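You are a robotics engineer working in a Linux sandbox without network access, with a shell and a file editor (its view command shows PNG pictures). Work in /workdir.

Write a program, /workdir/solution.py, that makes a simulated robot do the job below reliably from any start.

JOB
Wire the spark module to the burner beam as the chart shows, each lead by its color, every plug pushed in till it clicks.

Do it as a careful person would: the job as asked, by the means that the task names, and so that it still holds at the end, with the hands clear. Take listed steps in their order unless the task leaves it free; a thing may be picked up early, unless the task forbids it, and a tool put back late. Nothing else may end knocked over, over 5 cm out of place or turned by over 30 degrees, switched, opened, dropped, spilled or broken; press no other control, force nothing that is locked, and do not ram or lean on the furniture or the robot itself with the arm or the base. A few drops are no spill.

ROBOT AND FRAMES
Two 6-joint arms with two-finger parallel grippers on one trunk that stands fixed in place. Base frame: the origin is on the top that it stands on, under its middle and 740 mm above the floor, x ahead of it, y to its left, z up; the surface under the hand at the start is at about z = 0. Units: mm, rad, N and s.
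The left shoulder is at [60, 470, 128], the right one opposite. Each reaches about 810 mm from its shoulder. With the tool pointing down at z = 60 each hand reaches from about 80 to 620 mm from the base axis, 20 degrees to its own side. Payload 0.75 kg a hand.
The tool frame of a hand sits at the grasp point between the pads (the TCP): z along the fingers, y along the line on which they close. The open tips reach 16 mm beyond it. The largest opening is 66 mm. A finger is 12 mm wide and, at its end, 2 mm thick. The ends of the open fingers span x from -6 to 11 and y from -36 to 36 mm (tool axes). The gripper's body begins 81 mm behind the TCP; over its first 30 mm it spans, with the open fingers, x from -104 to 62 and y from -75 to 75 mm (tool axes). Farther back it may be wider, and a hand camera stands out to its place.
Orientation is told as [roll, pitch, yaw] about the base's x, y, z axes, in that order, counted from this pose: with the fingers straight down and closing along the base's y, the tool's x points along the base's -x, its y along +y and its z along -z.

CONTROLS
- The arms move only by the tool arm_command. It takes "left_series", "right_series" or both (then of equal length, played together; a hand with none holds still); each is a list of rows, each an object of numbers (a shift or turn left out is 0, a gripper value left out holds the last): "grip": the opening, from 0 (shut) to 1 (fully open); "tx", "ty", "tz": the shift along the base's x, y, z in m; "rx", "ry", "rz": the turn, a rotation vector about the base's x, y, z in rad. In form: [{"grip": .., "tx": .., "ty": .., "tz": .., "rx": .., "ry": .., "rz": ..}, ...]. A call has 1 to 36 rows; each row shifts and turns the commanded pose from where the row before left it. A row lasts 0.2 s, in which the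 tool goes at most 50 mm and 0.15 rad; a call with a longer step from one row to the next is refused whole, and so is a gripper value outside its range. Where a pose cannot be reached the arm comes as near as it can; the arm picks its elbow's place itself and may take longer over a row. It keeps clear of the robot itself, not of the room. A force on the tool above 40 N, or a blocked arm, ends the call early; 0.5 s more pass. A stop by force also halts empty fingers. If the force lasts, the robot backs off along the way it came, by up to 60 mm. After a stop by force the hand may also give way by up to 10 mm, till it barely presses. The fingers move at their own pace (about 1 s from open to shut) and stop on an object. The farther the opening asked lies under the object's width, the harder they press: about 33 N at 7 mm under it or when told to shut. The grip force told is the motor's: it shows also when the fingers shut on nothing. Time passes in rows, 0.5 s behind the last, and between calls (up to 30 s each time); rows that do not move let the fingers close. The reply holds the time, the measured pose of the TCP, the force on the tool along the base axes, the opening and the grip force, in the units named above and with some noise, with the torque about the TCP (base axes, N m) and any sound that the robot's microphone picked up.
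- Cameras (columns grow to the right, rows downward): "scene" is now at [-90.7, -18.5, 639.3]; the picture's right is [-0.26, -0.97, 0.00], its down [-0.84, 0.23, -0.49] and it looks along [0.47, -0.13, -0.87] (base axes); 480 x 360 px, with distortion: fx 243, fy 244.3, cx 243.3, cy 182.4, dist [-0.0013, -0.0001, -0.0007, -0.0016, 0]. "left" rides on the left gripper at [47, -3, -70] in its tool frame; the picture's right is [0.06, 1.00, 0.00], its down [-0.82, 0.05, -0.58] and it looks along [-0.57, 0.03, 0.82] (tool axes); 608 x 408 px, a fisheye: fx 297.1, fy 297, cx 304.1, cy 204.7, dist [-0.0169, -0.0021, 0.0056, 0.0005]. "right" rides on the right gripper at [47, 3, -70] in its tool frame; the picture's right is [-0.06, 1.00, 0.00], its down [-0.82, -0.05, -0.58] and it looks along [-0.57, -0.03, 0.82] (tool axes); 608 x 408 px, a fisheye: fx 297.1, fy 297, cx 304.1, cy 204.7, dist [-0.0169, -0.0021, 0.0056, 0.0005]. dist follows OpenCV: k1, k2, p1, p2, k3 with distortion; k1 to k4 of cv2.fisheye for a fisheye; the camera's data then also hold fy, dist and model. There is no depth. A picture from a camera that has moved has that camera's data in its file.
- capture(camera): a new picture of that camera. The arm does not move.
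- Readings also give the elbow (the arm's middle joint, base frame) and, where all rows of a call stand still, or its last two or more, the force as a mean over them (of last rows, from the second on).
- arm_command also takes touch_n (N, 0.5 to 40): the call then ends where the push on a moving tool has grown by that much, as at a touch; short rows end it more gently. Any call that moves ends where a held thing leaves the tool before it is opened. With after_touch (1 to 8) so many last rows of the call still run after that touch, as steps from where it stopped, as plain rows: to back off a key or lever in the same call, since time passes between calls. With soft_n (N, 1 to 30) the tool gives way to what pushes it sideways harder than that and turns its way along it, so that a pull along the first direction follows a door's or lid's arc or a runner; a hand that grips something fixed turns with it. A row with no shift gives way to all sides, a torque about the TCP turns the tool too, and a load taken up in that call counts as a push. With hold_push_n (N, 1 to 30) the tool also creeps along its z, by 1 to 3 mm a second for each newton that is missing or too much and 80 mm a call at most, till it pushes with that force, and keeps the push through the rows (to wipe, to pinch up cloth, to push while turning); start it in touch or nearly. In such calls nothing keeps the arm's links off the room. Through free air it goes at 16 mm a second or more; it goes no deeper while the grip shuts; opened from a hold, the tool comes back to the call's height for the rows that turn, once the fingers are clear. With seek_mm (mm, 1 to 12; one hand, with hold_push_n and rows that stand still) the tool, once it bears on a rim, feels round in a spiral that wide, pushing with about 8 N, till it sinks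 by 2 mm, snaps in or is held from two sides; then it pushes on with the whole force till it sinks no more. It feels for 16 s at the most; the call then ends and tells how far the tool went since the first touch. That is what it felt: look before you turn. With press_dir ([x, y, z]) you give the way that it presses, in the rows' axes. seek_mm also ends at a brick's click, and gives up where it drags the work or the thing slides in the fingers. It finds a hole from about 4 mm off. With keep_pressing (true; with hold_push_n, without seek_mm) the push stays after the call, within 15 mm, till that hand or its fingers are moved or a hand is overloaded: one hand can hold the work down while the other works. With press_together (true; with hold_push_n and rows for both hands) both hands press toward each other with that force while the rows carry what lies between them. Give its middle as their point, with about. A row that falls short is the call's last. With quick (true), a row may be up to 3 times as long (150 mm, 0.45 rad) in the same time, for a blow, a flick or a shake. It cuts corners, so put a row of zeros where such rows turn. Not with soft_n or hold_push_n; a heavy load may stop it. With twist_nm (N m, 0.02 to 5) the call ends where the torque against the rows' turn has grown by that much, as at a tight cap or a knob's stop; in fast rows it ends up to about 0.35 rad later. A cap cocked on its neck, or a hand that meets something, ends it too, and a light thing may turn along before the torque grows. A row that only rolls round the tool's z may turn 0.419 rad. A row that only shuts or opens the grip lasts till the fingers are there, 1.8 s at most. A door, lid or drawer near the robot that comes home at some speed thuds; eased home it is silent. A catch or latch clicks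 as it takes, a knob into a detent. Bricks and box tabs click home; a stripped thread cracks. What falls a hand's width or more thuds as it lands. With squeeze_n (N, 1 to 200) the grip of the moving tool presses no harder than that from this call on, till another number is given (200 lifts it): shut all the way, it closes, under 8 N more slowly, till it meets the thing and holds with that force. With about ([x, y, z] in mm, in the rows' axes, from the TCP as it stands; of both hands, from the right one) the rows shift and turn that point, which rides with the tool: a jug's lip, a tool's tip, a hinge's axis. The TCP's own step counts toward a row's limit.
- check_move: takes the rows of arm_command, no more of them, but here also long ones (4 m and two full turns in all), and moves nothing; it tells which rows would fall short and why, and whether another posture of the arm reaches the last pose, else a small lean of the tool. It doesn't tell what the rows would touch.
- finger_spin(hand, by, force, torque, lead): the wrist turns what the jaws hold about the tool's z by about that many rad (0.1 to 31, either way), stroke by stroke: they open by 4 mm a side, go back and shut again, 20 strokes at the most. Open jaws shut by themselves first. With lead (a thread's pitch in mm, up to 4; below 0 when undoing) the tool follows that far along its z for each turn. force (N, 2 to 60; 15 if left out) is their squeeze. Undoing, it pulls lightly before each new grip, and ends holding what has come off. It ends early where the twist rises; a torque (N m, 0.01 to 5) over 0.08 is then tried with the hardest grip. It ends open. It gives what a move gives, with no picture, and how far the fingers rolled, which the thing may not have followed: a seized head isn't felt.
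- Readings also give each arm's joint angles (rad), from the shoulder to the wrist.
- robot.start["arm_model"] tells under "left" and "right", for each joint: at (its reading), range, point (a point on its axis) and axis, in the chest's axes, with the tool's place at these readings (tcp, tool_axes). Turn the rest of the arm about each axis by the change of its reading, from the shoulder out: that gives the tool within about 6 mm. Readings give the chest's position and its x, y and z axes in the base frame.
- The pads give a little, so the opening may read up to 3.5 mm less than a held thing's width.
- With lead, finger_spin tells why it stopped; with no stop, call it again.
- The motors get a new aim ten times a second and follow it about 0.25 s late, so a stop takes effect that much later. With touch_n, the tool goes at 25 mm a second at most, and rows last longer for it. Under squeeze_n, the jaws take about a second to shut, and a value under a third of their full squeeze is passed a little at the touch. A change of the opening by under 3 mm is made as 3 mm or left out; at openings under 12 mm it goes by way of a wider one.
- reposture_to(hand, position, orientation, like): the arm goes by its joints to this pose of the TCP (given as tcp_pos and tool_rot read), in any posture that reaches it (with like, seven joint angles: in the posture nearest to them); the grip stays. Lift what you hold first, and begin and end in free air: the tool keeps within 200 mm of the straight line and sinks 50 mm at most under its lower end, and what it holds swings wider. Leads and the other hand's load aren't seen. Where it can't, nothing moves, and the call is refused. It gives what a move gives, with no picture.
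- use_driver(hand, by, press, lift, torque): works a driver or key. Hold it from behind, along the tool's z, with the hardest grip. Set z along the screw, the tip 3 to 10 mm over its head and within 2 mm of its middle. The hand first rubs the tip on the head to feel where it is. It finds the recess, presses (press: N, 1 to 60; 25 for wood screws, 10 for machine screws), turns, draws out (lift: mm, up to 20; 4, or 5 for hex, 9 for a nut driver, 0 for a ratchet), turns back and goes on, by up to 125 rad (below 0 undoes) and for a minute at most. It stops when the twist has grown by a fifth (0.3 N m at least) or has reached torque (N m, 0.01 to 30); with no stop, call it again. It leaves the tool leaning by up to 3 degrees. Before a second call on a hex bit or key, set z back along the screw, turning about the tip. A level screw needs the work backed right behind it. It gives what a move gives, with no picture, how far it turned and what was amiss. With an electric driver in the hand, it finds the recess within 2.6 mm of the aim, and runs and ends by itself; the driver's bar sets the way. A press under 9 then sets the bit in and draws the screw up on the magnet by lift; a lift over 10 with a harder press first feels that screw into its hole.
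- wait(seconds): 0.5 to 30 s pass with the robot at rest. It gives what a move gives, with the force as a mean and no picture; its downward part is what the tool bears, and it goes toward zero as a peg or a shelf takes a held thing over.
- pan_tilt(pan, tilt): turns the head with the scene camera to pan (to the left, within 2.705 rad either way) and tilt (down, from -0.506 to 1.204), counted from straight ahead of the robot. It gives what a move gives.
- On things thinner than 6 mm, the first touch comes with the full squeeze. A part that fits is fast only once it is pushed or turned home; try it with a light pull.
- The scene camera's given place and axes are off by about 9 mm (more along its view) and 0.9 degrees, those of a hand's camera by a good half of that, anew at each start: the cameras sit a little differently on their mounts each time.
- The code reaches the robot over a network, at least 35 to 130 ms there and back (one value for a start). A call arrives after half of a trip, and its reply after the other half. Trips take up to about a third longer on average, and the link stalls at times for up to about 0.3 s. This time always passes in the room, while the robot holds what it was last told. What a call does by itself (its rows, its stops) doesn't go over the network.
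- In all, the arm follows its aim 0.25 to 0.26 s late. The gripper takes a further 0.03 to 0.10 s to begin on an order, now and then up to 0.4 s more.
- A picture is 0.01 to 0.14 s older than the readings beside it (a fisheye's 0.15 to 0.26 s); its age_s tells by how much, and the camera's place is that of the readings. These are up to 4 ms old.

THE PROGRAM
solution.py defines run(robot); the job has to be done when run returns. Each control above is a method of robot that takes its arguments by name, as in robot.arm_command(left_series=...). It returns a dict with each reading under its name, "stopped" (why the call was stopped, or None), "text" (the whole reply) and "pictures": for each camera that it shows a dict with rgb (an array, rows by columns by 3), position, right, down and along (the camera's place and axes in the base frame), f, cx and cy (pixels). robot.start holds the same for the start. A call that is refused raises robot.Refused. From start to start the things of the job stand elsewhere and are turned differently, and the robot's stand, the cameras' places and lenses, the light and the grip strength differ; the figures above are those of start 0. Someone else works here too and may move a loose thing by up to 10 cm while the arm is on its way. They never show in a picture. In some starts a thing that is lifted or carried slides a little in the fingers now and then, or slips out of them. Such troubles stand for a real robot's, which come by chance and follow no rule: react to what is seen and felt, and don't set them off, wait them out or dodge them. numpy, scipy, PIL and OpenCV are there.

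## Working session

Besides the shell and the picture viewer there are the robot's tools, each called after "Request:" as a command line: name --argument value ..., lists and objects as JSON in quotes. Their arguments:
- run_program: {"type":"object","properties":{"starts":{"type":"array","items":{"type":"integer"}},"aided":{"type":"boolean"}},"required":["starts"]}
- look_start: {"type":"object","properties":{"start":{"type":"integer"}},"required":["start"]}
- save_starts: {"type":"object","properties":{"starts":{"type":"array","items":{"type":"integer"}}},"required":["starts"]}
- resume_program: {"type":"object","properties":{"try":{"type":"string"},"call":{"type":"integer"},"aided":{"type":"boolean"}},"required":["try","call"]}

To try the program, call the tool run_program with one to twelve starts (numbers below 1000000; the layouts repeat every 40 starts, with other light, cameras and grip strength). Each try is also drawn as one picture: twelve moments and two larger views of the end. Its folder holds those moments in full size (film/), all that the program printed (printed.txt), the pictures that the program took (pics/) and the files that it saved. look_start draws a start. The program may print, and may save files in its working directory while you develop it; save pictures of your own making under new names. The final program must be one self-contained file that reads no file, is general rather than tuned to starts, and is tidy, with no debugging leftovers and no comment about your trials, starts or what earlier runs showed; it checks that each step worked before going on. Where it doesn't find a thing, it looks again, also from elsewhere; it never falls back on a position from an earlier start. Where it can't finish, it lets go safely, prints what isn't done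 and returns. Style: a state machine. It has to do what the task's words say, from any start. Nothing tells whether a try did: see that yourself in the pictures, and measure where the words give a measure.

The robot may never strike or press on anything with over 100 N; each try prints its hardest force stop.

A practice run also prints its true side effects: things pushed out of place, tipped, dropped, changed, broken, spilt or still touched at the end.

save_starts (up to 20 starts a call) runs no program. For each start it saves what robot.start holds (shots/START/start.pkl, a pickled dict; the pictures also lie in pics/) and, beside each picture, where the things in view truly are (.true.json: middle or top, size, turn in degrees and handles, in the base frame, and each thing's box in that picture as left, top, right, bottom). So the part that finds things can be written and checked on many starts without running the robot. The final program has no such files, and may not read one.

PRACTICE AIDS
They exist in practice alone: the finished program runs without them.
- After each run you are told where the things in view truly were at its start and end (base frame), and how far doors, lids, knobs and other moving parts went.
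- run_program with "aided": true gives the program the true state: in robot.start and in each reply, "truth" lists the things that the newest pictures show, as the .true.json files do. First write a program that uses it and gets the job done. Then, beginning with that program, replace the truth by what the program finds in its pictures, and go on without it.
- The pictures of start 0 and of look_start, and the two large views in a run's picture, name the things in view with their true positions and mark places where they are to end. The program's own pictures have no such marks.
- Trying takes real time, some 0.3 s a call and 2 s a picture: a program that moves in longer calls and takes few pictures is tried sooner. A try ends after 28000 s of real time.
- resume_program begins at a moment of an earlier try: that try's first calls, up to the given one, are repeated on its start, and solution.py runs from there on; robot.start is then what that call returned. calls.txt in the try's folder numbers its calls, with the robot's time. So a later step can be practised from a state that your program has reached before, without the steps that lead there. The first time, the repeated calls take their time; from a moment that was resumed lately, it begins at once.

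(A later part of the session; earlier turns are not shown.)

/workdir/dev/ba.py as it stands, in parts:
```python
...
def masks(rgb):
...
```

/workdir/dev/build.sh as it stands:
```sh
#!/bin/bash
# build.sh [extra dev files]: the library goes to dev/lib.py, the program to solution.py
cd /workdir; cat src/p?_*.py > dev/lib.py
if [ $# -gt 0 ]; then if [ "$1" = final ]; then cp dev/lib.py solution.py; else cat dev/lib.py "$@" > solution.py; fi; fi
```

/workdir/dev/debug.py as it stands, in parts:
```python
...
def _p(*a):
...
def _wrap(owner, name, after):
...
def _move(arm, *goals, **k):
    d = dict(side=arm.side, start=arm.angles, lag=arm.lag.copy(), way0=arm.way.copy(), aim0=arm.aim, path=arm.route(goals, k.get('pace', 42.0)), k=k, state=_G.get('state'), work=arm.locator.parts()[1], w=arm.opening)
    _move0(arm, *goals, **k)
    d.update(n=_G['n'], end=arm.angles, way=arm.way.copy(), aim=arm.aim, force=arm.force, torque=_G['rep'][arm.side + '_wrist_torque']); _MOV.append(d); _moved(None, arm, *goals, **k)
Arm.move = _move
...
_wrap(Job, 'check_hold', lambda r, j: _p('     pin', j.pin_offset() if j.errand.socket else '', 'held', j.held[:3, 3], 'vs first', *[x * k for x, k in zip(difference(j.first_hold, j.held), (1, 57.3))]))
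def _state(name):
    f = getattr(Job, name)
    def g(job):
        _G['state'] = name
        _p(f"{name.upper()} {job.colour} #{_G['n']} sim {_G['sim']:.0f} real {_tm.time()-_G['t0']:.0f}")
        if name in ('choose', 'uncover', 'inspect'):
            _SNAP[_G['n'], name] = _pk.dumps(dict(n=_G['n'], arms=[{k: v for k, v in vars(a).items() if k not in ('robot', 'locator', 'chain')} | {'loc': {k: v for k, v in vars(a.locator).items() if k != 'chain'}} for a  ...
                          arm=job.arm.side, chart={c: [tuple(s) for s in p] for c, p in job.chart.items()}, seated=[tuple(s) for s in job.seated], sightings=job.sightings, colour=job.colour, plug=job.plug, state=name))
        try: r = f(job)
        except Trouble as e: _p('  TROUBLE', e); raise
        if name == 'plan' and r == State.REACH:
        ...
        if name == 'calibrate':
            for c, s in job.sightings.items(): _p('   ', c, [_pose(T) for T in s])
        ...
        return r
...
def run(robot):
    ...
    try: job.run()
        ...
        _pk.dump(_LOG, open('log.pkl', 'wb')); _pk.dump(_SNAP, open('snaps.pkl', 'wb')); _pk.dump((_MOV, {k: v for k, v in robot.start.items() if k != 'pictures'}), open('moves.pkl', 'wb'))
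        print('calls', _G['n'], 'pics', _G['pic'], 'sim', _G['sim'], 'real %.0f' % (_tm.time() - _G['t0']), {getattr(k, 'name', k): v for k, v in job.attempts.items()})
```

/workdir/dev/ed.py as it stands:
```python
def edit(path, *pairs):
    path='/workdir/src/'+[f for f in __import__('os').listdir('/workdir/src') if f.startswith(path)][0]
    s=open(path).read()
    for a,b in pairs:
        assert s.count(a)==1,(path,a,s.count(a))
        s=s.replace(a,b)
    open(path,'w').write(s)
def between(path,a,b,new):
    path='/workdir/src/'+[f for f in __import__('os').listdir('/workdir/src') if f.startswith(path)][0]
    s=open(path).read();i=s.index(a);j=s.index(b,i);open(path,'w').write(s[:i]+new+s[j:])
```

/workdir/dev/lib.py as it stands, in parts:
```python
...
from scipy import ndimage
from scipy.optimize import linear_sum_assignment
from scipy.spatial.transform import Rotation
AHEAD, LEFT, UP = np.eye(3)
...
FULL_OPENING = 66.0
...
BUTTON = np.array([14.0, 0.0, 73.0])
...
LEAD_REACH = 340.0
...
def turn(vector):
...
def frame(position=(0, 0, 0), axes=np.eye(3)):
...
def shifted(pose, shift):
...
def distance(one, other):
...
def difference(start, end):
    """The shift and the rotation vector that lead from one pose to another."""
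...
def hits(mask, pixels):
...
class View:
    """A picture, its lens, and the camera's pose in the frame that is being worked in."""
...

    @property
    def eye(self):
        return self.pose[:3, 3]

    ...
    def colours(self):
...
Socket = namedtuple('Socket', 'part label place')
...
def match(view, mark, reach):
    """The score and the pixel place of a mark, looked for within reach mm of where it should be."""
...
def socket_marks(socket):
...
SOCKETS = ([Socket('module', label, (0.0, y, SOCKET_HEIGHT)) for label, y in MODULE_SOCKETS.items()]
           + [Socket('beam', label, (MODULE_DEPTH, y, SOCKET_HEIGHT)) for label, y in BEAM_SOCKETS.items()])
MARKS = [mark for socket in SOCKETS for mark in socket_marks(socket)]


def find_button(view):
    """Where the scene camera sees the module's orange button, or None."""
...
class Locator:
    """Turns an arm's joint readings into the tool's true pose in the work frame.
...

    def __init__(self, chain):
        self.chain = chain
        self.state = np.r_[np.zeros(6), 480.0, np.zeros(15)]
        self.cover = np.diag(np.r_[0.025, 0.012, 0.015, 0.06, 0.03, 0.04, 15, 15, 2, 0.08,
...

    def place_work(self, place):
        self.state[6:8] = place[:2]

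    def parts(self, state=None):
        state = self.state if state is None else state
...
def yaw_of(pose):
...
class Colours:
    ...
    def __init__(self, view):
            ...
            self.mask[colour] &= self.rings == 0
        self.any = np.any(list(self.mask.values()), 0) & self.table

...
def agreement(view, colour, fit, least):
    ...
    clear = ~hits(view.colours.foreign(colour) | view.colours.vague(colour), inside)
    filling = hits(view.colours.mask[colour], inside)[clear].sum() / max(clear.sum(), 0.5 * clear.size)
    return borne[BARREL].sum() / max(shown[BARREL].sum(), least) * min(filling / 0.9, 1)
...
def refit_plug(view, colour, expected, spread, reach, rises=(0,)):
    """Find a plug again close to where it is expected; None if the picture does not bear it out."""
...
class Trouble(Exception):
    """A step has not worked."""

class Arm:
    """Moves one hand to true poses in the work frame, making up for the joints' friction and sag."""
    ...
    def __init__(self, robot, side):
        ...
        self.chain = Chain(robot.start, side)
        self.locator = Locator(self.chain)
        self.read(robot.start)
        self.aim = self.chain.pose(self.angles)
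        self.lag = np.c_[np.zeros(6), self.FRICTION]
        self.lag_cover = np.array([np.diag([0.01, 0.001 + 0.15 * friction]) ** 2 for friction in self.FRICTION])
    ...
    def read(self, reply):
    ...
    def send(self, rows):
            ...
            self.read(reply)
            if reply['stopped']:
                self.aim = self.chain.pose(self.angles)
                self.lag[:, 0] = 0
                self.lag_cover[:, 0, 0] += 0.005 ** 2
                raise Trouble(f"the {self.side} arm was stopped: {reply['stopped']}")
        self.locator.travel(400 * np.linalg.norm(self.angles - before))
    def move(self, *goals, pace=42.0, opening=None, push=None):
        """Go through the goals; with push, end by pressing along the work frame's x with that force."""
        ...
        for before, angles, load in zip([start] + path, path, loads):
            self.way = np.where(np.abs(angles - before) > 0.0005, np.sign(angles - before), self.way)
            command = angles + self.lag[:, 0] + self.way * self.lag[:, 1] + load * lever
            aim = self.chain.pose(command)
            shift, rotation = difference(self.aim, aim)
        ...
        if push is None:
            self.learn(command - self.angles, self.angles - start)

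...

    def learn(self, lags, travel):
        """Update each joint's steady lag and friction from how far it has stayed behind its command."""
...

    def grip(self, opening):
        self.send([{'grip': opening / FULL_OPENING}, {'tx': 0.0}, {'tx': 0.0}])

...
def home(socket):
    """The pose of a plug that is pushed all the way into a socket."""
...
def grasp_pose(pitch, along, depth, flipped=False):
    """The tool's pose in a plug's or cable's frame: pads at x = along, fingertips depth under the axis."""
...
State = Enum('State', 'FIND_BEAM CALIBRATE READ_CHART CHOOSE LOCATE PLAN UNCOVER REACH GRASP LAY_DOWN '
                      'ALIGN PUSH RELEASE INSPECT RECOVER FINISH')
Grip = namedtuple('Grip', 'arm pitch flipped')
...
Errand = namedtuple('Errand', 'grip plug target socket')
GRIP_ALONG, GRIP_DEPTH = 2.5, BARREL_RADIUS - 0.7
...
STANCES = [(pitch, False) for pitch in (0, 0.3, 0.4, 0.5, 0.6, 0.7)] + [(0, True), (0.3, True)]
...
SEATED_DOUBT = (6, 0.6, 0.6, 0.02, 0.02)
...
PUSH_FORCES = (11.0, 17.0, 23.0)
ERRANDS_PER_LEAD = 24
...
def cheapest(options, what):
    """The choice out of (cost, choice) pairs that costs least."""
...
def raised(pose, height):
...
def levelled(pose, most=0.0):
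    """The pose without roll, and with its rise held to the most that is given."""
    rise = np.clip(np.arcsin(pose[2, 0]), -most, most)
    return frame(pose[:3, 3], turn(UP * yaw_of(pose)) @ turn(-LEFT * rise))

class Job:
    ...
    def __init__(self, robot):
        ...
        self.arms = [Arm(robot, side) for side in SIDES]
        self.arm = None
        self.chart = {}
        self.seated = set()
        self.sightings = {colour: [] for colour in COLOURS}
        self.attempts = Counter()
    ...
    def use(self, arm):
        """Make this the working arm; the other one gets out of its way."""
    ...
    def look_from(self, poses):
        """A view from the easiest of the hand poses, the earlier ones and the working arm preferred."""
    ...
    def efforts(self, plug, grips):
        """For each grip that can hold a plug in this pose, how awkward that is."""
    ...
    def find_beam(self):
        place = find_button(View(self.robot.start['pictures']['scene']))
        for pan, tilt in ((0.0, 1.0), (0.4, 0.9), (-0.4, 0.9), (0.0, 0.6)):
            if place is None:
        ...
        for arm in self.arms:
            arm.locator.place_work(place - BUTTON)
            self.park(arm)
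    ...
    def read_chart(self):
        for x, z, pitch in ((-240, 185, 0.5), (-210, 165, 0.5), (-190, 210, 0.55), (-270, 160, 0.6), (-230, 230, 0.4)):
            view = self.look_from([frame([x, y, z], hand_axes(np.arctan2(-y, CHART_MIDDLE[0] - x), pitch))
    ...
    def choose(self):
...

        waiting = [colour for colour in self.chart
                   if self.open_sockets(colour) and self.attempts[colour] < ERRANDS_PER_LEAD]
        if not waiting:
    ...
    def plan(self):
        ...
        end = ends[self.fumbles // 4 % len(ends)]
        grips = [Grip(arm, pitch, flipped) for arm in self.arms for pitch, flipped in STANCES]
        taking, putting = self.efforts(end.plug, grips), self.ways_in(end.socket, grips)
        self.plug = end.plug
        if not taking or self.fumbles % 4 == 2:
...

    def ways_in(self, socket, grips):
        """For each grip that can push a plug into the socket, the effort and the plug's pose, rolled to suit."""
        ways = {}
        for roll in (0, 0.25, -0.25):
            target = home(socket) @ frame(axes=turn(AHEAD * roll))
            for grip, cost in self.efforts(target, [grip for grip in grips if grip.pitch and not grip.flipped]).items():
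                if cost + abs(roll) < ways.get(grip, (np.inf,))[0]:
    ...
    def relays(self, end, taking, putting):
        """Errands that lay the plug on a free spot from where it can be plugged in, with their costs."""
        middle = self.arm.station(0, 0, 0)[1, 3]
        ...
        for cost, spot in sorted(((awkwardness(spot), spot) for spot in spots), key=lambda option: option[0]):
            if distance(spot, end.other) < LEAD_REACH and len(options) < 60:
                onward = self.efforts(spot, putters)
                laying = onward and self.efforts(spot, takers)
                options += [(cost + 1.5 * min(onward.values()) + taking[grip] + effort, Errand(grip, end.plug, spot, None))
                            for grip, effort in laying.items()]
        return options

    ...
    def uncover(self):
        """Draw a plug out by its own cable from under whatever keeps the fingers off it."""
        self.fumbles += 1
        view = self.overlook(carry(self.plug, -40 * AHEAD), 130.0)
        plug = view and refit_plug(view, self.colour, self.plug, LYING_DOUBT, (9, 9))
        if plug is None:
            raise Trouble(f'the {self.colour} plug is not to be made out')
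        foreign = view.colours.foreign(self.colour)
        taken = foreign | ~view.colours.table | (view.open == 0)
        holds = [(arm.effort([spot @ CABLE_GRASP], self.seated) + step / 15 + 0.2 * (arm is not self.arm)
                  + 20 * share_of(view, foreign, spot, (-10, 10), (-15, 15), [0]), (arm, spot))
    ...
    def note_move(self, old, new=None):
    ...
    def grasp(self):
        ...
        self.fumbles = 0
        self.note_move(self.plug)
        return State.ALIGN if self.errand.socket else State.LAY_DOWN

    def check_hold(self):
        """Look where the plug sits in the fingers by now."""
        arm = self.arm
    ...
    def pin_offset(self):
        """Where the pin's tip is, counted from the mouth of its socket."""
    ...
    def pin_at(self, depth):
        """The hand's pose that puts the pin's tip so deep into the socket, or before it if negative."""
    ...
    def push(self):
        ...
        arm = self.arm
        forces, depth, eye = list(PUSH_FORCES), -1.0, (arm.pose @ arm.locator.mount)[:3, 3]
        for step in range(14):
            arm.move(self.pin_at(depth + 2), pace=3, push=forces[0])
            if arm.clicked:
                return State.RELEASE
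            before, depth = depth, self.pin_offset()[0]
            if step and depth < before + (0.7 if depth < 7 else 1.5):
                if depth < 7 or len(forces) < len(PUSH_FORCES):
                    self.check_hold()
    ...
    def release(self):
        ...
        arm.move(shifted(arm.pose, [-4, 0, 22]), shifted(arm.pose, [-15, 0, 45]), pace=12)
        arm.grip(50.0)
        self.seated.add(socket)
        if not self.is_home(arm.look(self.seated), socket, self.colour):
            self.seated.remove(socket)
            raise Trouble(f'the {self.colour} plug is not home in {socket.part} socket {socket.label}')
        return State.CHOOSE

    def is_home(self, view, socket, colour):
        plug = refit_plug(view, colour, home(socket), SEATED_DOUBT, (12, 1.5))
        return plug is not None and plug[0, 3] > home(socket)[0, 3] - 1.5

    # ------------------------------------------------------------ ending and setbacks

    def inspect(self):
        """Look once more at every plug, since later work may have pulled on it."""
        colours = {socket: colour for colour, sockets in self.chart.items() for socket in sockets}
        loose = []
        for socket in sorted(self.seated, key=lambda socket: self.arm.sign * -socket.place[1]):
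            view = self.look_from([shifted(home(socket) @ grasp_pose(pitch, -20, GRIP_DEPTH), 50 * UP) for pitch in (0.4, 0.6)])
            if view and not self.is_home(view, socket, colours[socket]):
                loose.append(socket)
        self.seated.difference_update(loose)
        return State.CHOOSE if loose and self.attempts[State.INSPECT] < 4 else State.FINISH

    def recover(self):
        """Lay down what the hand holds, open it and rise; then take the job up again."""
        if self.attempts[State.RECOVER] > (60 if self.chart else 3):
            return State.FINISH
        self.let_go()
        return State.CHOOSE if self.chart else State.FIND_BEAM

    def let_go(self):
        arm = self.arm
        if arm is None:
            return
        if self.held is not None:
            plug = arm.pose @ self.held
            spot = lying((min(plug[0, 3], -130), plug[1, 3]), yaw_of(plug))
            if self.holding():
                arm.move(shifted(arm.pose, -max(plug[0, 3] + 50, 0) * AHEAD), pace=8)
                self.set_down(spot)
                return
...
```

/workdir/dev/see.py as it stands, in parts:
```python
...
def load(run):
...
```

```bash
cd /workdir/dev; python3 - <<'E'
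from ed import *
# ---- arm
between('p4','class Arm:','    HULL = ','''class Lag:
    """Learns how far an arm's joints stay behind their commands.

    Its state holds, for each joint, the friction, the sag under the arm's weight and a rest that fades as
    the arm moves on. The first six rows of its covariance tell how well the commanded pose is known.
    """

    FRICTION = np.array([2.8, 15.5, 8, 2.8, 4, 2.6]) * 1e-3
    SAG = np.array([0, 46, 16, 20, 30, 0]) * 1e-6
    SCATTER = np.array([1.2, 1.5, 2, 2.5, 2.5, 2.5]) * 1e-3
    AIM, REST = np.array([6, 6, 6, 0.015, 0.015, 0.015]), np.full(6, 3.5e-3)

    def __init__(self, chain):
        self.chain = chain
        self.way = np.zeros(6)
        self.state = np.r_[self.FRICTION, self.SAG, np.zeros(6)]
        self.cover = np.diag(np.r_[self.AIM, 5e-4 + 0.15 * self.FRICTION, 2e-7 + 0.25 * self.SAG, self.REST]) ** 2

    def slopes(self, angles):
        return np.hstack([np.diag(self.way), np.diag(self.chain.jacobian(angles)[1][2]), np.eye(6)])

    def command(self, before, angles):
        """What to command so that the joints, coming from before, come to rest at these angles."""
        self.way = np.where(np.abs(angles - before) > 0.0005, np.sign(angles - before), self.way)
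        return angles + self.slopes(angles) @ self.state

    def forget_aim(self):
        self.cover[:6, :6] += np.diag(self.AIM) ** 2

    def learn(self, command, start, end):
        """Take in how a move has ended; returns the pose that it must truly have been aimed at."""
        keep = np.r_[np.ones(18), np.full(6, np.exp(-np.linalg.norm(end - start) - 0.03))]
        self.state *= keep[6:]
        self.cover = self.cover * np.outer(keep, keep) + np.diag((1 - keep ** 2) * np.r_[np.zeros(18), self.REST] ** 2)
        pose, jacobian = self.chain.jacobian(end)
        surprise = command - end - self.slopes(end) @ self.state
        telling = (np.abs(end - start) > 0.002) | (surprise * self.way > 0)
        slopes = np.hstack([inv(jacobian) @ block_diag(np.eye(3), pose[:3, :3]), self.slopes(end)])[telling]
        gain = self.cover @ slopes.T @ inv(slopes @ self.cover @ slopes.T + np.diag(self.SCATTER[telling] ** 2))
        change = gain @ np.clip(surprise[telling], -0.03, 0.03)
        self.state += change[6:]
        self.cover -= gain @ slopes @ self.cover
        self.cover = (self.cover + self.cover.T) / 2
        return shifted(self.chain.pose(command), -change[:3]) @ frame(axes=turn(-change[3:6]))


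class Arm:
    """Moves one hand to true poses in the work frame, making up for the joints' friction and sag."""

    STIFFNESS = np.array([170, 250, 350, 100, 160, 30]) * 1e3
''')
between('p4','        self.lag = np.c_','\n    @property','        self.lag = Lag(self.chain)\n')
edit('p4',('''                self.lag[:, 0] = 0
                self.lag_cover[:, 0, 0] += 0.005 ** 2
''','''                self.lag.forget_aim()
'''),
('''            self.way = np.where(np.abs(angles - before) > 0.0005, np.sign(angles - before), self.way)
            command = angles + self.lag[:, 0] + self.way * self.lag[:, 1] + load * lever
''','''            command = self.lag.command(before, angles) + load * lever
'''),
("            self.learn(command - self.angles, self.angles - start)","            self.aim = self.lag.learn(command, start, self.angles)"),
("self.send([{'grip': opening / FULL_OPENING},","self.send([{'grip': min(opening / FULL_OPENING, 1.0)},"),
("self.locator = Locator(self.chain)","self.locator = Locator(self.chain, 480 * AHEAD)"))
between('p4','    def learn(self, lags','    def grip(self','')
edit('p0',("from scipy.optimize","from scipy.linalg import block_diag\nfrom scipy.optimize"))
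edit('p2',("    def __init__(self, chain):\n        self.chain = chain\n        self.state = np.r_[np.zeros(6), 480.0, np.zeros(15)]","    def __init__(self, chain, work_place):\n        self.chain = chain\n        self.state = np.r_[np.zeros(6), work_place[:2], np.zeros(14)]"),
('''    def place_work(self, place):
        self.state[6:8] = place[:2]

''',''),
("MARKS = [mark for socket in SOCKETS for mark in socket_marks(socket)]\n","MARKS = [mark for socket in SOCKETS for mark in socket_marks(socket)]\nHOLES = {socket: socket_marks(socket)[-1] for socket in SOCKETS}\n"))
# ---- white in the shade
edit('p3',("        self.any = np.any(","        self.in_shade = dict(self.mask, white=(pale > 0.65 * around) & (saturation < 0.25))\n        self.any = np.any("),
("    filling = hits(view.colours.mask[colour], inside)[clear]","    masks = view.colours.in_shade if distance(pose, view.pose) < 160 else view.colours.mask\n    filling = hits(masks[colour], inside)[clear]"))
# ---- job
edit('p5',("'ALIGN PUSH RELEASE INSPECT RECOVER FINISH'","'ALIGN PUSH RELEASE CHECK INSPECT RECOVER FINISH'"),
('''    """The pose without roll, and with its rise held to the most that is given."""
    rise = np.clip(np.arcsin(pose[2, 0]), -most, most)
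    return frame(pose[:3, 3], turn(UP * yaw_of(pose)) @ turn(-LEFT * rise))''','''    """The pose with its rise held to the most that is given."""
    rise = np.arcsin(pose[2, 0])
    return pose @ frame(axes=turn(LEFT * (rise - np.clip(rise, -most, most))))'''),
("        self.seated = set()\n","        self.seated, self.unchecked, self.inspected = set(), [], False\n"),
("        place = find_button(View(self.robot.start['pictures']['scene']))\n","        place = None if self.attempts[State.RECOVER] else find_button(View(self.robot.start['pictures']['scene']))\n"),
("            arm.locator.place_work(place - BUTTON)","            arm.locator = Locator(arm.chain, place - BUTTON)"),
("        waiting = [colour for colour in self.chart\n","        if self.unchecked:\n            return State.CHECK\n        waiting = [colour for colour in self.chart\n"),
('''        grips = [Grip(arm, pitch, flipped) for arm in self.arms for pitch, flipped in STANCES]
        taking, putting = self.efforts(end.plug, grips), self.ways_in(end.socket, grips)
''','''        taking, putting = self.efforts(end.plug, self.grips), self.ways_in(end.socket)
'''),
("        self.arm = None\n","        self.grips = [Grip(arm, pitch, flipped) for arm in self.arms for pitch, flipped in STANCES]\n        self.arm = None\n"),
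("    def ways_in(self, socket, grips):","    def ways_in(self, socket):"),
("        ways = {}\n","        ways, grips = {}, [grip for grip in self.grips if grip.pitch and not grip.flipped]\n"),
("self.efforts(target, [grip for grip in grips if grip.pitch and not grip.flipped]).items()","self.efforts(target, grips).items()"),
('''from where it can be plugged in, with their costs."""''','''from where it can be plugged in, however its cable turns it."""'''),
('''            if distance(spot, end.other) < LEAD_REACH and len(options) < 60:
                onward = self.efforts(spot, putters)
                laying = onward and self.efforts(spot, takers)
                options += [(cost + 1.5 * min(onward.values()) + taking[grip] + effort, Errand(grip, end.plug, spot, None))
                            for grip, effort in laying.items()]
''','''            if distance(spot, end.plug) > 40 and distance(spot, end.other) < LEAD_REACH and len(options) < 60:
                onward = [self.efforts(spot @ frame(axes=turn(UP * swing)), putters) for swing in (-0.45, 0.45)]
                if all(onward):
                    cost += max(min(efforts.values()) for efforts in onward)
                    options += [(cost + taking[grip] + effort, Errand(grip, end.plug, spot, None))
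                                for grip, effort in self.efforts(spot, takers).items()]
'''),
("        self.fumbles += 1\n        self.use(arm)\n","        self.fumbles, self.inspected = self.fumbles + 1, False\n        self.use(arm)\n"),
('''            if plug is None:
                raise Trouble(f'the {self.colour} plug is not to be made out between the fingers')
            self.plug = plug
            miss = difference(grasp, inv(levelled(plug, 0.25)) @ arm.pose)[0]
''','''            self.plug = self.plug if plug is None else plug
            miss = difference(grasp, inv(levelled(self.plug, 0.25)) @ arm.pose)[0]
'''),
('''        self.note_move(self.plug)
        return State.ALIGN''','''        self.note_move(self.plug)
        if self.errand.socket in self.seated:
            self.seated.remove(self.errand.socket)
            return State.PUSH
        return State.ALIGN'''),
('''        if plug is None:
            raise Trouble(f'the {self.colour} plug is not to be made out in the fingers')
        self.held = inv(arm.pose) @ plug
''','''        if plug is not None:
            self.held = inv(arm.pose) @ plug
        elif self.probe > 2:
            raise Trouble(f'the {self.colour} plug is not to be made out in the fingers')
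'''),
("list(PUSH_FORCES), -1.0, (arm.pose","list(PUSH_FORCES), max(self.pin_offset()[0], -1), (arm.pose"),
("        return State.CHOOSE if self.chart else State.FIND_BEAM","        return State.CHOOSE if self.chart else State.FIND_BEAM"),
("((-240, 185, 0.5), (-210, 165, 0.5),","((-210, 165, 0.5), (-240, 185, 0.5),"))
between('p5','        arm.grip(50.0)\n','    def recover(self)','''        self.seated.add(socket)
        self.unchecked.append(socket)
        return State.CHECK

    def check(self):
        """Look whether a plug is home; take hold again of one that stands out of its socket."""
        socket = self.unchecked.pop()
        colour = next(colour for colour, sockets in self.chart.items() if socket in sockets)
        gap = self.protrusion(socket, colour)
        if gap < 2.2:
            return State.CHOOSE
        self.colour = colour
        self.attempts[socket] += 1
        if gap == np.inf or self.attempts[socket] > 4:
            self.seated.remove(socket)
            self.attempts[colour] += ERRANDS_PER_LEAD * (gap < np.inf)
            raise Trouble(f'the {colour} plug is not home in {socket.part} socket {socket.label}')
        self.errand = cheapest([(cost, Errand(grip, shifted(target, -gap * AHEAD), target, socket))
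                                for grip, (cost, target) in self.ways_in(socket).items()], 'way to the socket')
        return State.REACH

    def protrusion(self, socket, colour):
        """How far a socket's plug is seen to stand out from home; infinite if the hole is empty."""
        for height, pitches in ((50, (0.4, 0.6)), (80, (0.25, 0.5))):
            view = self.look_from([raised(home(socket) @ grasp_pose(pitch, -20, GRIP_DEPTH), height) for pitch in pitches])
            plug = view and refit_plug(view, colour, home(socket), SEATED_DOUBT, (12, 1.5))
            if view and match(view, HOLES[socket], 2.5)[0] > 0.8:
                return np.inf
            if plug is not None:
                return home(socket)[0, 3] - plug[0, 3]
        return 0.0

    # ------------------------------------------------------------ ending and setbacks

    def inspect(self):
        """Look once more at every plug, since later work may have pulled on it."""
        if self.inspected:
            return State.FINISH
        self.inspected = True
        self.unchecked = sorted(self.seated, key=lambda socket: self.arm.sign * socket.place[1])
        return State.CHOOSE

''')
s=open('debug.py').read()
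s=s.replace("lag=arm.lag.copy(), way0=arm.way.copy()","way0=arm.lag.way.copy()").replace("way=arm.way.copy(), aim=arm.aim","way=arm.lag.way.copy(), aim=arm.aim")
s=s.replace("for k, v in vars(a).items() if k not in ('robot', 'locator', 'chain')} |","for k, v in vars(a).items() if k not in ('robot', 'locator', 'chain', 'lag')} | {'lagv': {k: v for k, v in vars(a.lag).items() if k != 'chain'}} |")
s=s.replace("def _state(name):","_wrap(Job, 'protrusion', lambda r, j, s, c: _p('     gap', c, s[:2], '%.1f' % r))\ndef _state(name):")
s=s.replace("{getattr(k, 'name', k): v for k, v in job.attempts.items()}","' '.join(f\"{getattr(k, 'name', k)}:{v}\" for k, v in job.attempts.items())")
open('debug.py','w').write(s)
E
./build.sh; cat > h1.py <<'E'
from see import *
for run in sys.argv[1:]:
  L=load(run)
  for k,d in L.items():
    if d['state'] in('release','inspect','check'):
        v=view(d);S=[Socket(*s) for s in d['seated']]
        near=sorted(SOCKETS,key=lambda s:np.linalg.norm(np.array(s.place)-v.eye))[:4]
        print(k,d['state'],[(s.label,'S' if s in S else 'open','%.2f'%match(v,HOLES[s],2.5)[0]) for s in near])
E
python3 h1.py 13_0
```

```text
25 release [('1', 'S', '0.41'), ('2', 'open', '0.97'), ('A', 'open', '0.00'), ('B', 'open', '0.00')]
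33 release [('B', 'S', '0.00'), ('A', 'open', '0.99'), ('C', 'open', '0.99'), ('D', 'open', '0.98')]
42 release [('C', 'S', '0.00'), ('B', 'S', '0.00'), ('D', 'open', '0.98'), ('A', 'open', '0.98')]
90 release [('3', 'S', '0.00'), ('GND', 'open', '0.98'), ('4', 'open', '0.98'), ('GND', 'open', '0.98')]
98 release [('D', 'S', '0.00'), ('C', 'S', '0.00'), ('GND', 'open', '0.98'), ('B', 'S', '0.00')]
107 release [('2', 'S', '0.00'), ('A', 'open', '0.98'), ('B', 'S', '0.00'), ('1', 'S', '0.00')]
115 release [('A', 'S', '0.00'), ('B', 'S', '0.00'), ('C', 'S', '0.00'), ('D', 'S', '0.00')]
241 release [('4', 'S', '0.00'), ('3', 'S', '0.00'), ('GND', 'open', '0.98'), ('GND', 'open', '0.00')]
266 release [('GND', 'open', '0.98'), ('GND', 'S', '0.00'), ('D', 'S', '0.00'), ('3', 'S', '0.00')]
274 release [('GND', 'S', '0.00'), ('D', 'S', '0.00'), ('C', 'S', '0.00'), ('B', 'S', '0.00')]
275 inspect [('4', 'S', '0.00'), ('3', 'S', '0.00'), ('GND', 'S', '0.00'), ('GND', 'S', '0.00')]
276 inspect [('3', 'S', '0.00'), ('GND', 'S', '0.00'), ('4', 'S', '0.00'), ('GND', 'S', '0.00')]
277 inspect [('GND', 'S', '0.00'), ('GND', 'S', '0.00'), ('D', 'S', '0.00'), ('3', 'S', '0.40')]
278 inspect [('GND', 'S', '0.00'), ('D', 'S', '0.00'), ('C', 'S', '0.00'), ('B', 'S', '0.00')]
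279 inspect [('D', 'S', '0.00'), ('C', 'S', '0.00'), ('GND', 'S', '0.00'), ('B', 'S', '0.00')]
280 inspect [('C', 'S', '0.00'), ('B', 'S', '0.00'), ('D', 'S', '0.00'), ('A', 'S', '0.00')]
281 inspect [('B', 'S', '0.00'), ('A', 'S', '0.00'), ('C', 'S', '0.00'), ('D', 'S', '0.00')]
282 inspect [('A', 'S', '0.00'), ('B', 'S', '0.00'), ('C', 'S', '0.00'), ('D', 'S', '0.00')]
283 inspect [('2', 'S', '0.00'), ('A', 'S', '0.00'), ('1', 'S', '0.00'), ('B', 'S', '0.00')]
284 inspect [('1', 'S', '0.40'), ('2', 'S', '0.00'), ('A', 'S', '0.00'), ('B', 'S', '0.00')]
```

```bash
cd /workdir/dev; python3 - <<'E'
from ed import *
edit('p4',("            if reply['stopped']:\n                self.aim = self.chain.pose(self.angles)\n                self.lag.forget_aim()\n                raise Trouble(f\"the {self.side} arm was stopped: {reply['stopped']}\")",
"            if reply['stopped']:\n                self.aim = self.chain.pose(self.angles)\n                self.lag.forget_aim()\n                raise Trouble(f\"the {self.side} arm was stopped: {reply['stopped']}\")"))
edit('p5',("""            arm.move(self.pin_at(depth + 2), pace=3, push=forces[0])
""","""            try:
                arm.move(self.pin_at(depth + 2), pace=3, push=forces[0])
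            except Trouble:
                if not arm.clicked:
                    raise
"""))
E
cd ..; dev/build.sh dev/debug.py; python3 -c "import solution" ; rm -f trace.txt; python3 -m pyflakes dev/lib.py 2>&1 | head
```

```text
python3.13: No module named pyflakes
```

Request:
run_program --starts '[1,2,3,4]' --aided true

```text
start 1: the program ran to its end; ended at 676 s after 390 calls; force stops 0; side effects: none; picture: runs/014_start1/film.png
truly, at the start (base frame, mm): red lead middle [211.0, -62.0, 3.0]; red plug middle [333.0, -47.0, 7.0], turned -102.0 degrees; red plug middle [317.0, -125.0, 7.0], turned -102.0 degrees; yellow lead middle [261.0, -300.0, 4.0]; yellow plug middle [373.0, -247.0, 6.0], turned -84.0 degrees; yellow plug middle [382.0, -327.0, 6.0], turned -84.0 degrees; blue lead middle [227.0, 54.0, 4.0]; blue plug middle [343.0, 73.0, 6.0], turned -98.0 degrees; blue plug middle [343.0, 26.0, 7.0], turned -87.0 degrees; white lead middle [247.0, -253.0, 3.0]; white plug middle [359.0, -201.0, 7.0], turned -84.0 degrees; white plug middle [368.0, -281.0, 7.0], turned -84.0 degrees; green lead middle [297.0, 70.0, 3.0]; green plug middle [405.0, 127.0, 7.0], turned -84.0 degrees; green plug middle [421.0, 48.0, 7.0], turned -81.0 degrees
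truly, at the end (base frame, mm): red lead middle [339.0, 33.0, 15.0]; red plug middle [459.0, 145.0, 32.0], turned -89.0 degrees; red plug middle [427.0, -66.0, 32.0], turned -90.0 degrees; yellow lead middle [356.0, -36.0, 22.0]; yellow plug middle [459.0, 65.0, 32.0], turned -89.0 degrees; yellow plug middle [427.0, -32.0, 32.0], turned -90.0 degrees; blue lead middle [372.0, -170.0, 20.0]; blue plug middle [427.0, -134.0, 32.0], turned -90.0 degrees; blue plug middle [458.0, -285.0, 32.0], turned -90.0 degrees; white lead middle [346.0, -231.0, 13.0]; white plug middle [427.0, -100.0, 32.0], turned -90.0 degrees; white plug middle [458.0, -355.0, 32.0], turned -90.0 degrees; green lead middle [337.0, -168.0, 16.0]; green plug middle [427.0, -168.0, 32.0], turned -90.0 degrees; green plug middle [459.0, -220.0, 32.0], turned -90.0 degrees
UNCOVER: the fingers have missed the green cable
All leads are plugged in as the chart shows.
calls 390 pics 127 sim 676.1 real 816 FIND_BEAM:1 CALIBRATE:1 READ_CHART:1 CHOOSE:26 red:2 LOCATE:14 PLAN:14 REACH:10 GRASP:10 ALIGN:10 PUSH:10 RELEASE:10 CHECK:20 white:2 blue:3 UNCOVER:4 yellow:2 green:5 RECOVER:1 INSPECT:2 FINISH:1

start 2: the program ran to its end; ended at 672 s after 359 calls; force stops 0; side effects: none; picture: runs/014_start2/film.png
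truly, at the start (base frame, mm): red lead middle [274.0, -12.0, 4.0]; red plug middle [397.0, -12.0, 7.0], turned -108.0 degrees; red plug middle [372.0, -88.0, 7.0], turned -109.0 degrees; yellow lead middle [223.0, -262.0, 3.0]; yellow plug middle [352.0, -272.0, 7.0], turned -118.0 degrees; yellow plug middle [308.0, -342.0, 7.0], turned -105.0 degrees; blue lead middle [334.0, 52.0, 3.0]; blue plug middle [430.0, 129.0, 7.0], turned -70.0 degrees; blue plug middle [457.0, 54.0, 7.0], turned -70.0 degrees; white lead middle [252.0, -219.0, 4.0]; white plug middle [343.0, -136.0, 6.0], turned -68.0 degrees; white plug middle [375.0, -210.0, 6.0], turned -67.0 degrees; green lead middle [207.0, 141.0, 3.0]; green plug middle [322.0, 187.0, 7.0], turned -87.0 degrees; green plug middle [326.0, 107.0, 7.0], turned -87.0 degrees
truly, at the end (base frame, mm): red lead middle [390.0, 83.0, 13.0]; red plug middle [509.0, 195.0, 32.0], turned -89.0 degrees; red plug middle [477.0, -16.0, 32.0], turned -90.0 degrees; yellow lead middle [405.0, 25.0, 14.0]; yellow plug middle [509.0, 115.0, 32.0], turned -91.0 degrees; yellow plug middle [477.0, 18.0, 32.0], turned -90.0 degrees; blue lead middle [434.0, -101.0, 28.0]; blue plug middle [477.0, -84.0, 32.0], turned -90.0 degrees; blue plug middle [509.0, -235.0, 32.0], turned -91.0 degrees; white lead middle [441.0, -133.0, 33.0]; white plug middle [477.0, -50.0, 32.0], turned -91.0 degrees; white plug middle [507.0, -304.0, 32.0], turned -93.0 degrees; green lead middle [433.0, -81.0, 31.0]; green plug middle [477.0, -118.0, 32.0], turned -90.0 degrees; green plug middle [509.0, -170.0, 32.0], turned -91.0 degrees
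All leads are plugged in as the chart shows.
calls 359 pics 122 sim 671.9 real 836 FIND_BEAM:1 CALIBRATE:1 READ_CHART:1 CHOOSE:23 red:2 LOCATE:11 PLAN:11 REACH:11 GRASP:11 ALIGN:10 PUSH:10 RELEASE:10 CHECK:20 white:2 blue:2 green:2 yellow:3 LAY_DOWN:1 INSPECT:2 FINISH:1

start 3: the program ran to its end; ended at 905 s after 534 calls; force stops 1, the hardest at 40 N; side effects: none; picture: runs/014_start3/film.png
truly, at the start (base frame, mm): red lead middle [259.0, -73.0, 3.0]; red plug middle [373.0, -27.0, 7.0], turned -87.0 degrees; red plug middle [377.0, -107.0, 7.0], turned -87.0 degrees; yellow lead middle [353.0, -390.0, 3.0]; yellow plug middle [468.0, -348.0, 7.0], turned -89.0 degrees; yellow plug middle [470.0, -428.0, 7.0], turned -89.0 degrees; blue lead middle [315.0, 35.0, 3.0]; blue plug middle [428.0, 85.0, 7.0], turned -85.0 degrees; blue plug middle [435.0, 5.0, 7.0], turned -85.0 degrees; white lead middle [353.0, -163.0, 3.0]; white plug middle [479.0, -170.0, 7.0], turned -116.0 degrees; white plug middle [444.0, -242.0, 7.0], turned -116.0 degrees; green lead middle [193.0, 167.0, 3.0]; green plug middle [317.0, 173.0, 7.0], turned -106.0 degrees; green plug middle [294.0, 96.0, 7.0], turned -106.0 degrees
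truly, at the end (base frame, mm): red lead middle [388.0, 96.0, 15.0]; red plug middle [509.0, 195.0, 32.0], turned -90.0 degrees; red plug middle [477.0, -16.0, 32.0], turned -90.0 degrees; yellow lead middle [380.0, 69.0, 16.0]; yellow plug middle [509.0, 115.0, 32.0], turned -90.0 degrees; yellow plug middle [477.0, 18.0, 32.0], turned -89.0 degrees; blue lead middle [382.0, -154.0, 23.0]; blue plug middle [476.0, -84.0, 32.0], turned -89.0 degrees; blue plug middle [509.0, -235.0, 32.0], turned 90.0 degrees; white lead middle [396.0, -185.0, 14.0]; white plug middle [477.0, -50.0, 32.0], turned -90.0 degrees; white plug middle [509.0, -305.0, 32.0], turned -90.0 degrees; green lead middle [377.0, -149.0, 27.0]; green plug middle [476.0, -118.0, 32.0], turned -90.0 degrees; green plug middle [509.0, -170.0, 32.0], turned -90.0 degrees
REACH: the fingers do not get down round the white plug
REACH: the right arm was stopped: stopped in row 3 (right hand): the force on the tool passed its limit at 40 N (the readings are from after the stop); the commanded pose is now the measured one
PUSH: the yellow plug is not to be made out in the fingers
All leads are plugged in as the chart shows.
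calls 534 pics 182 sim 904.5 real 1110 FIND_BEAM:1 CALIBRATE:1 READ_CHART:1 CHOOSE:30 red:2 LOCATE:18 PLAN:18 REACH:17 GRASP:15 ALIGN:17 PUSH:17 RELEASE:10 CHECK:20 white:5 RECOVER:3 UNCOVER:1 blue:3 LAY_DOWN:4 green:3 yellow:5 INSPECT:2 FINISH:1

start 4: the program ran to its end; ended at 1220 s after 682 calls; force stops 2, the hardest at 40 N; side effects: none; picture: runs/014_start4/film.png
truly, at the start (base frame, mm): red lead middle [286.0, -51.0, 3.0]; red plug middle [396.0, 8.0, 7.0], turned -81.0 degrees; red plug middle [407.0, -71.0, 7.0], turned -82.0 degrees; yellow lead middle [235.0, -261.0, 4.0]; yellow plug middle [358.0, -273.0, 7.0], turned -115.0 degrees; yellow plug middle [325.0, -347.0, 6.0], turned -115.0 degrees; blue lead middle [201.0, 0.0, 4.0]; blue plug middle [328.0, 32.0, 7.0], turned -94.0 degrees; blue plug middle [305.0, -58.0, 7.0], turned -94.0 degrees; white lead middle [251.0, -241.0, 4.0]; white plug middle [326.0, -142.0, 7.0], turned -55.0 degrees; white plug middle [368.0, -208.0, 6.0], turned -55.0 degrees; green lead middle [253.0, 160.0, 3.0]; green plug middle [325.0, 261.0, 7.0], turned -54.0 degrees; green plug middle [372.0, 195.0, 7.0], turned -54.0 degrees
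truly, at the end (base frame, mm): red lead middle [389.0, 86.0, 14.0]; red plug middle [509.0, 195.0, 32.0], turned -89.0 degrees; red plug middle [477.0, -16.0, 32.0], turned -90.0 degrees; yellow lead middle [453.0, 26.0, 33.0]; yellow plug middle [508.0, 115.0, 32.0], turned -91.0 degrees; yellow plug middle [476.0, 18.0, 32.0], turned 89.0 degrees; blue lead middle [410.0, -116.0, 21.0]; blue plug middle [509.0, -235.0, 32.0], turned -90.0 degrees; white lead middle [416.0, -147.0, 20.0]; white plug middle [477.0, -50.0, 32.0], turned -90.0 degrees; white plug middle [506.0, -305.0, 32.0], turned -91.0 degrees; green lead middle [380.0, -163.0, 15.0]
REACH: the fingers do not get down round the blue plug
REACH: the fingers do not get down round the blue plug
UNCOVER: the blue plug is not to be made out
REACH: the fingers do not get down round the blue plug
REACH: the fingers do not get down round the blue plug
REACH: the right arm was stopped: stopped in row 2 (right hand): the force on the tool passed its limit at 40 N (the readings are from after the stop); the commanded pose is now the measured one
ALIGN: the yellow plug has shifted too far in the fingers
ALIGN: the right arm was stopped: stopped in row 14 (right hand): the force on the tool passed its limit at 40 N (the readings are from after the stop); the commanded pose is now the measured one
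All leads are plugged in as the chart shows.
calls 682 pics 247 sim 1219.8 real 1523 FIND_BEAM:1 CALIBRATE:1 READ_CHART:1 CHOOSE:35 red:2 LOCATE:23 PLAN:23 REACH:20 GRASP:14 ALIGN:13 PUSH:11 RELEASE:10 CHECK:20 white:2 blue:11 RECOVER:8 UNCOVER:4 yellow:5 LAY_DOWN:2 green:3 INSPECT:2 FINISH:1
```

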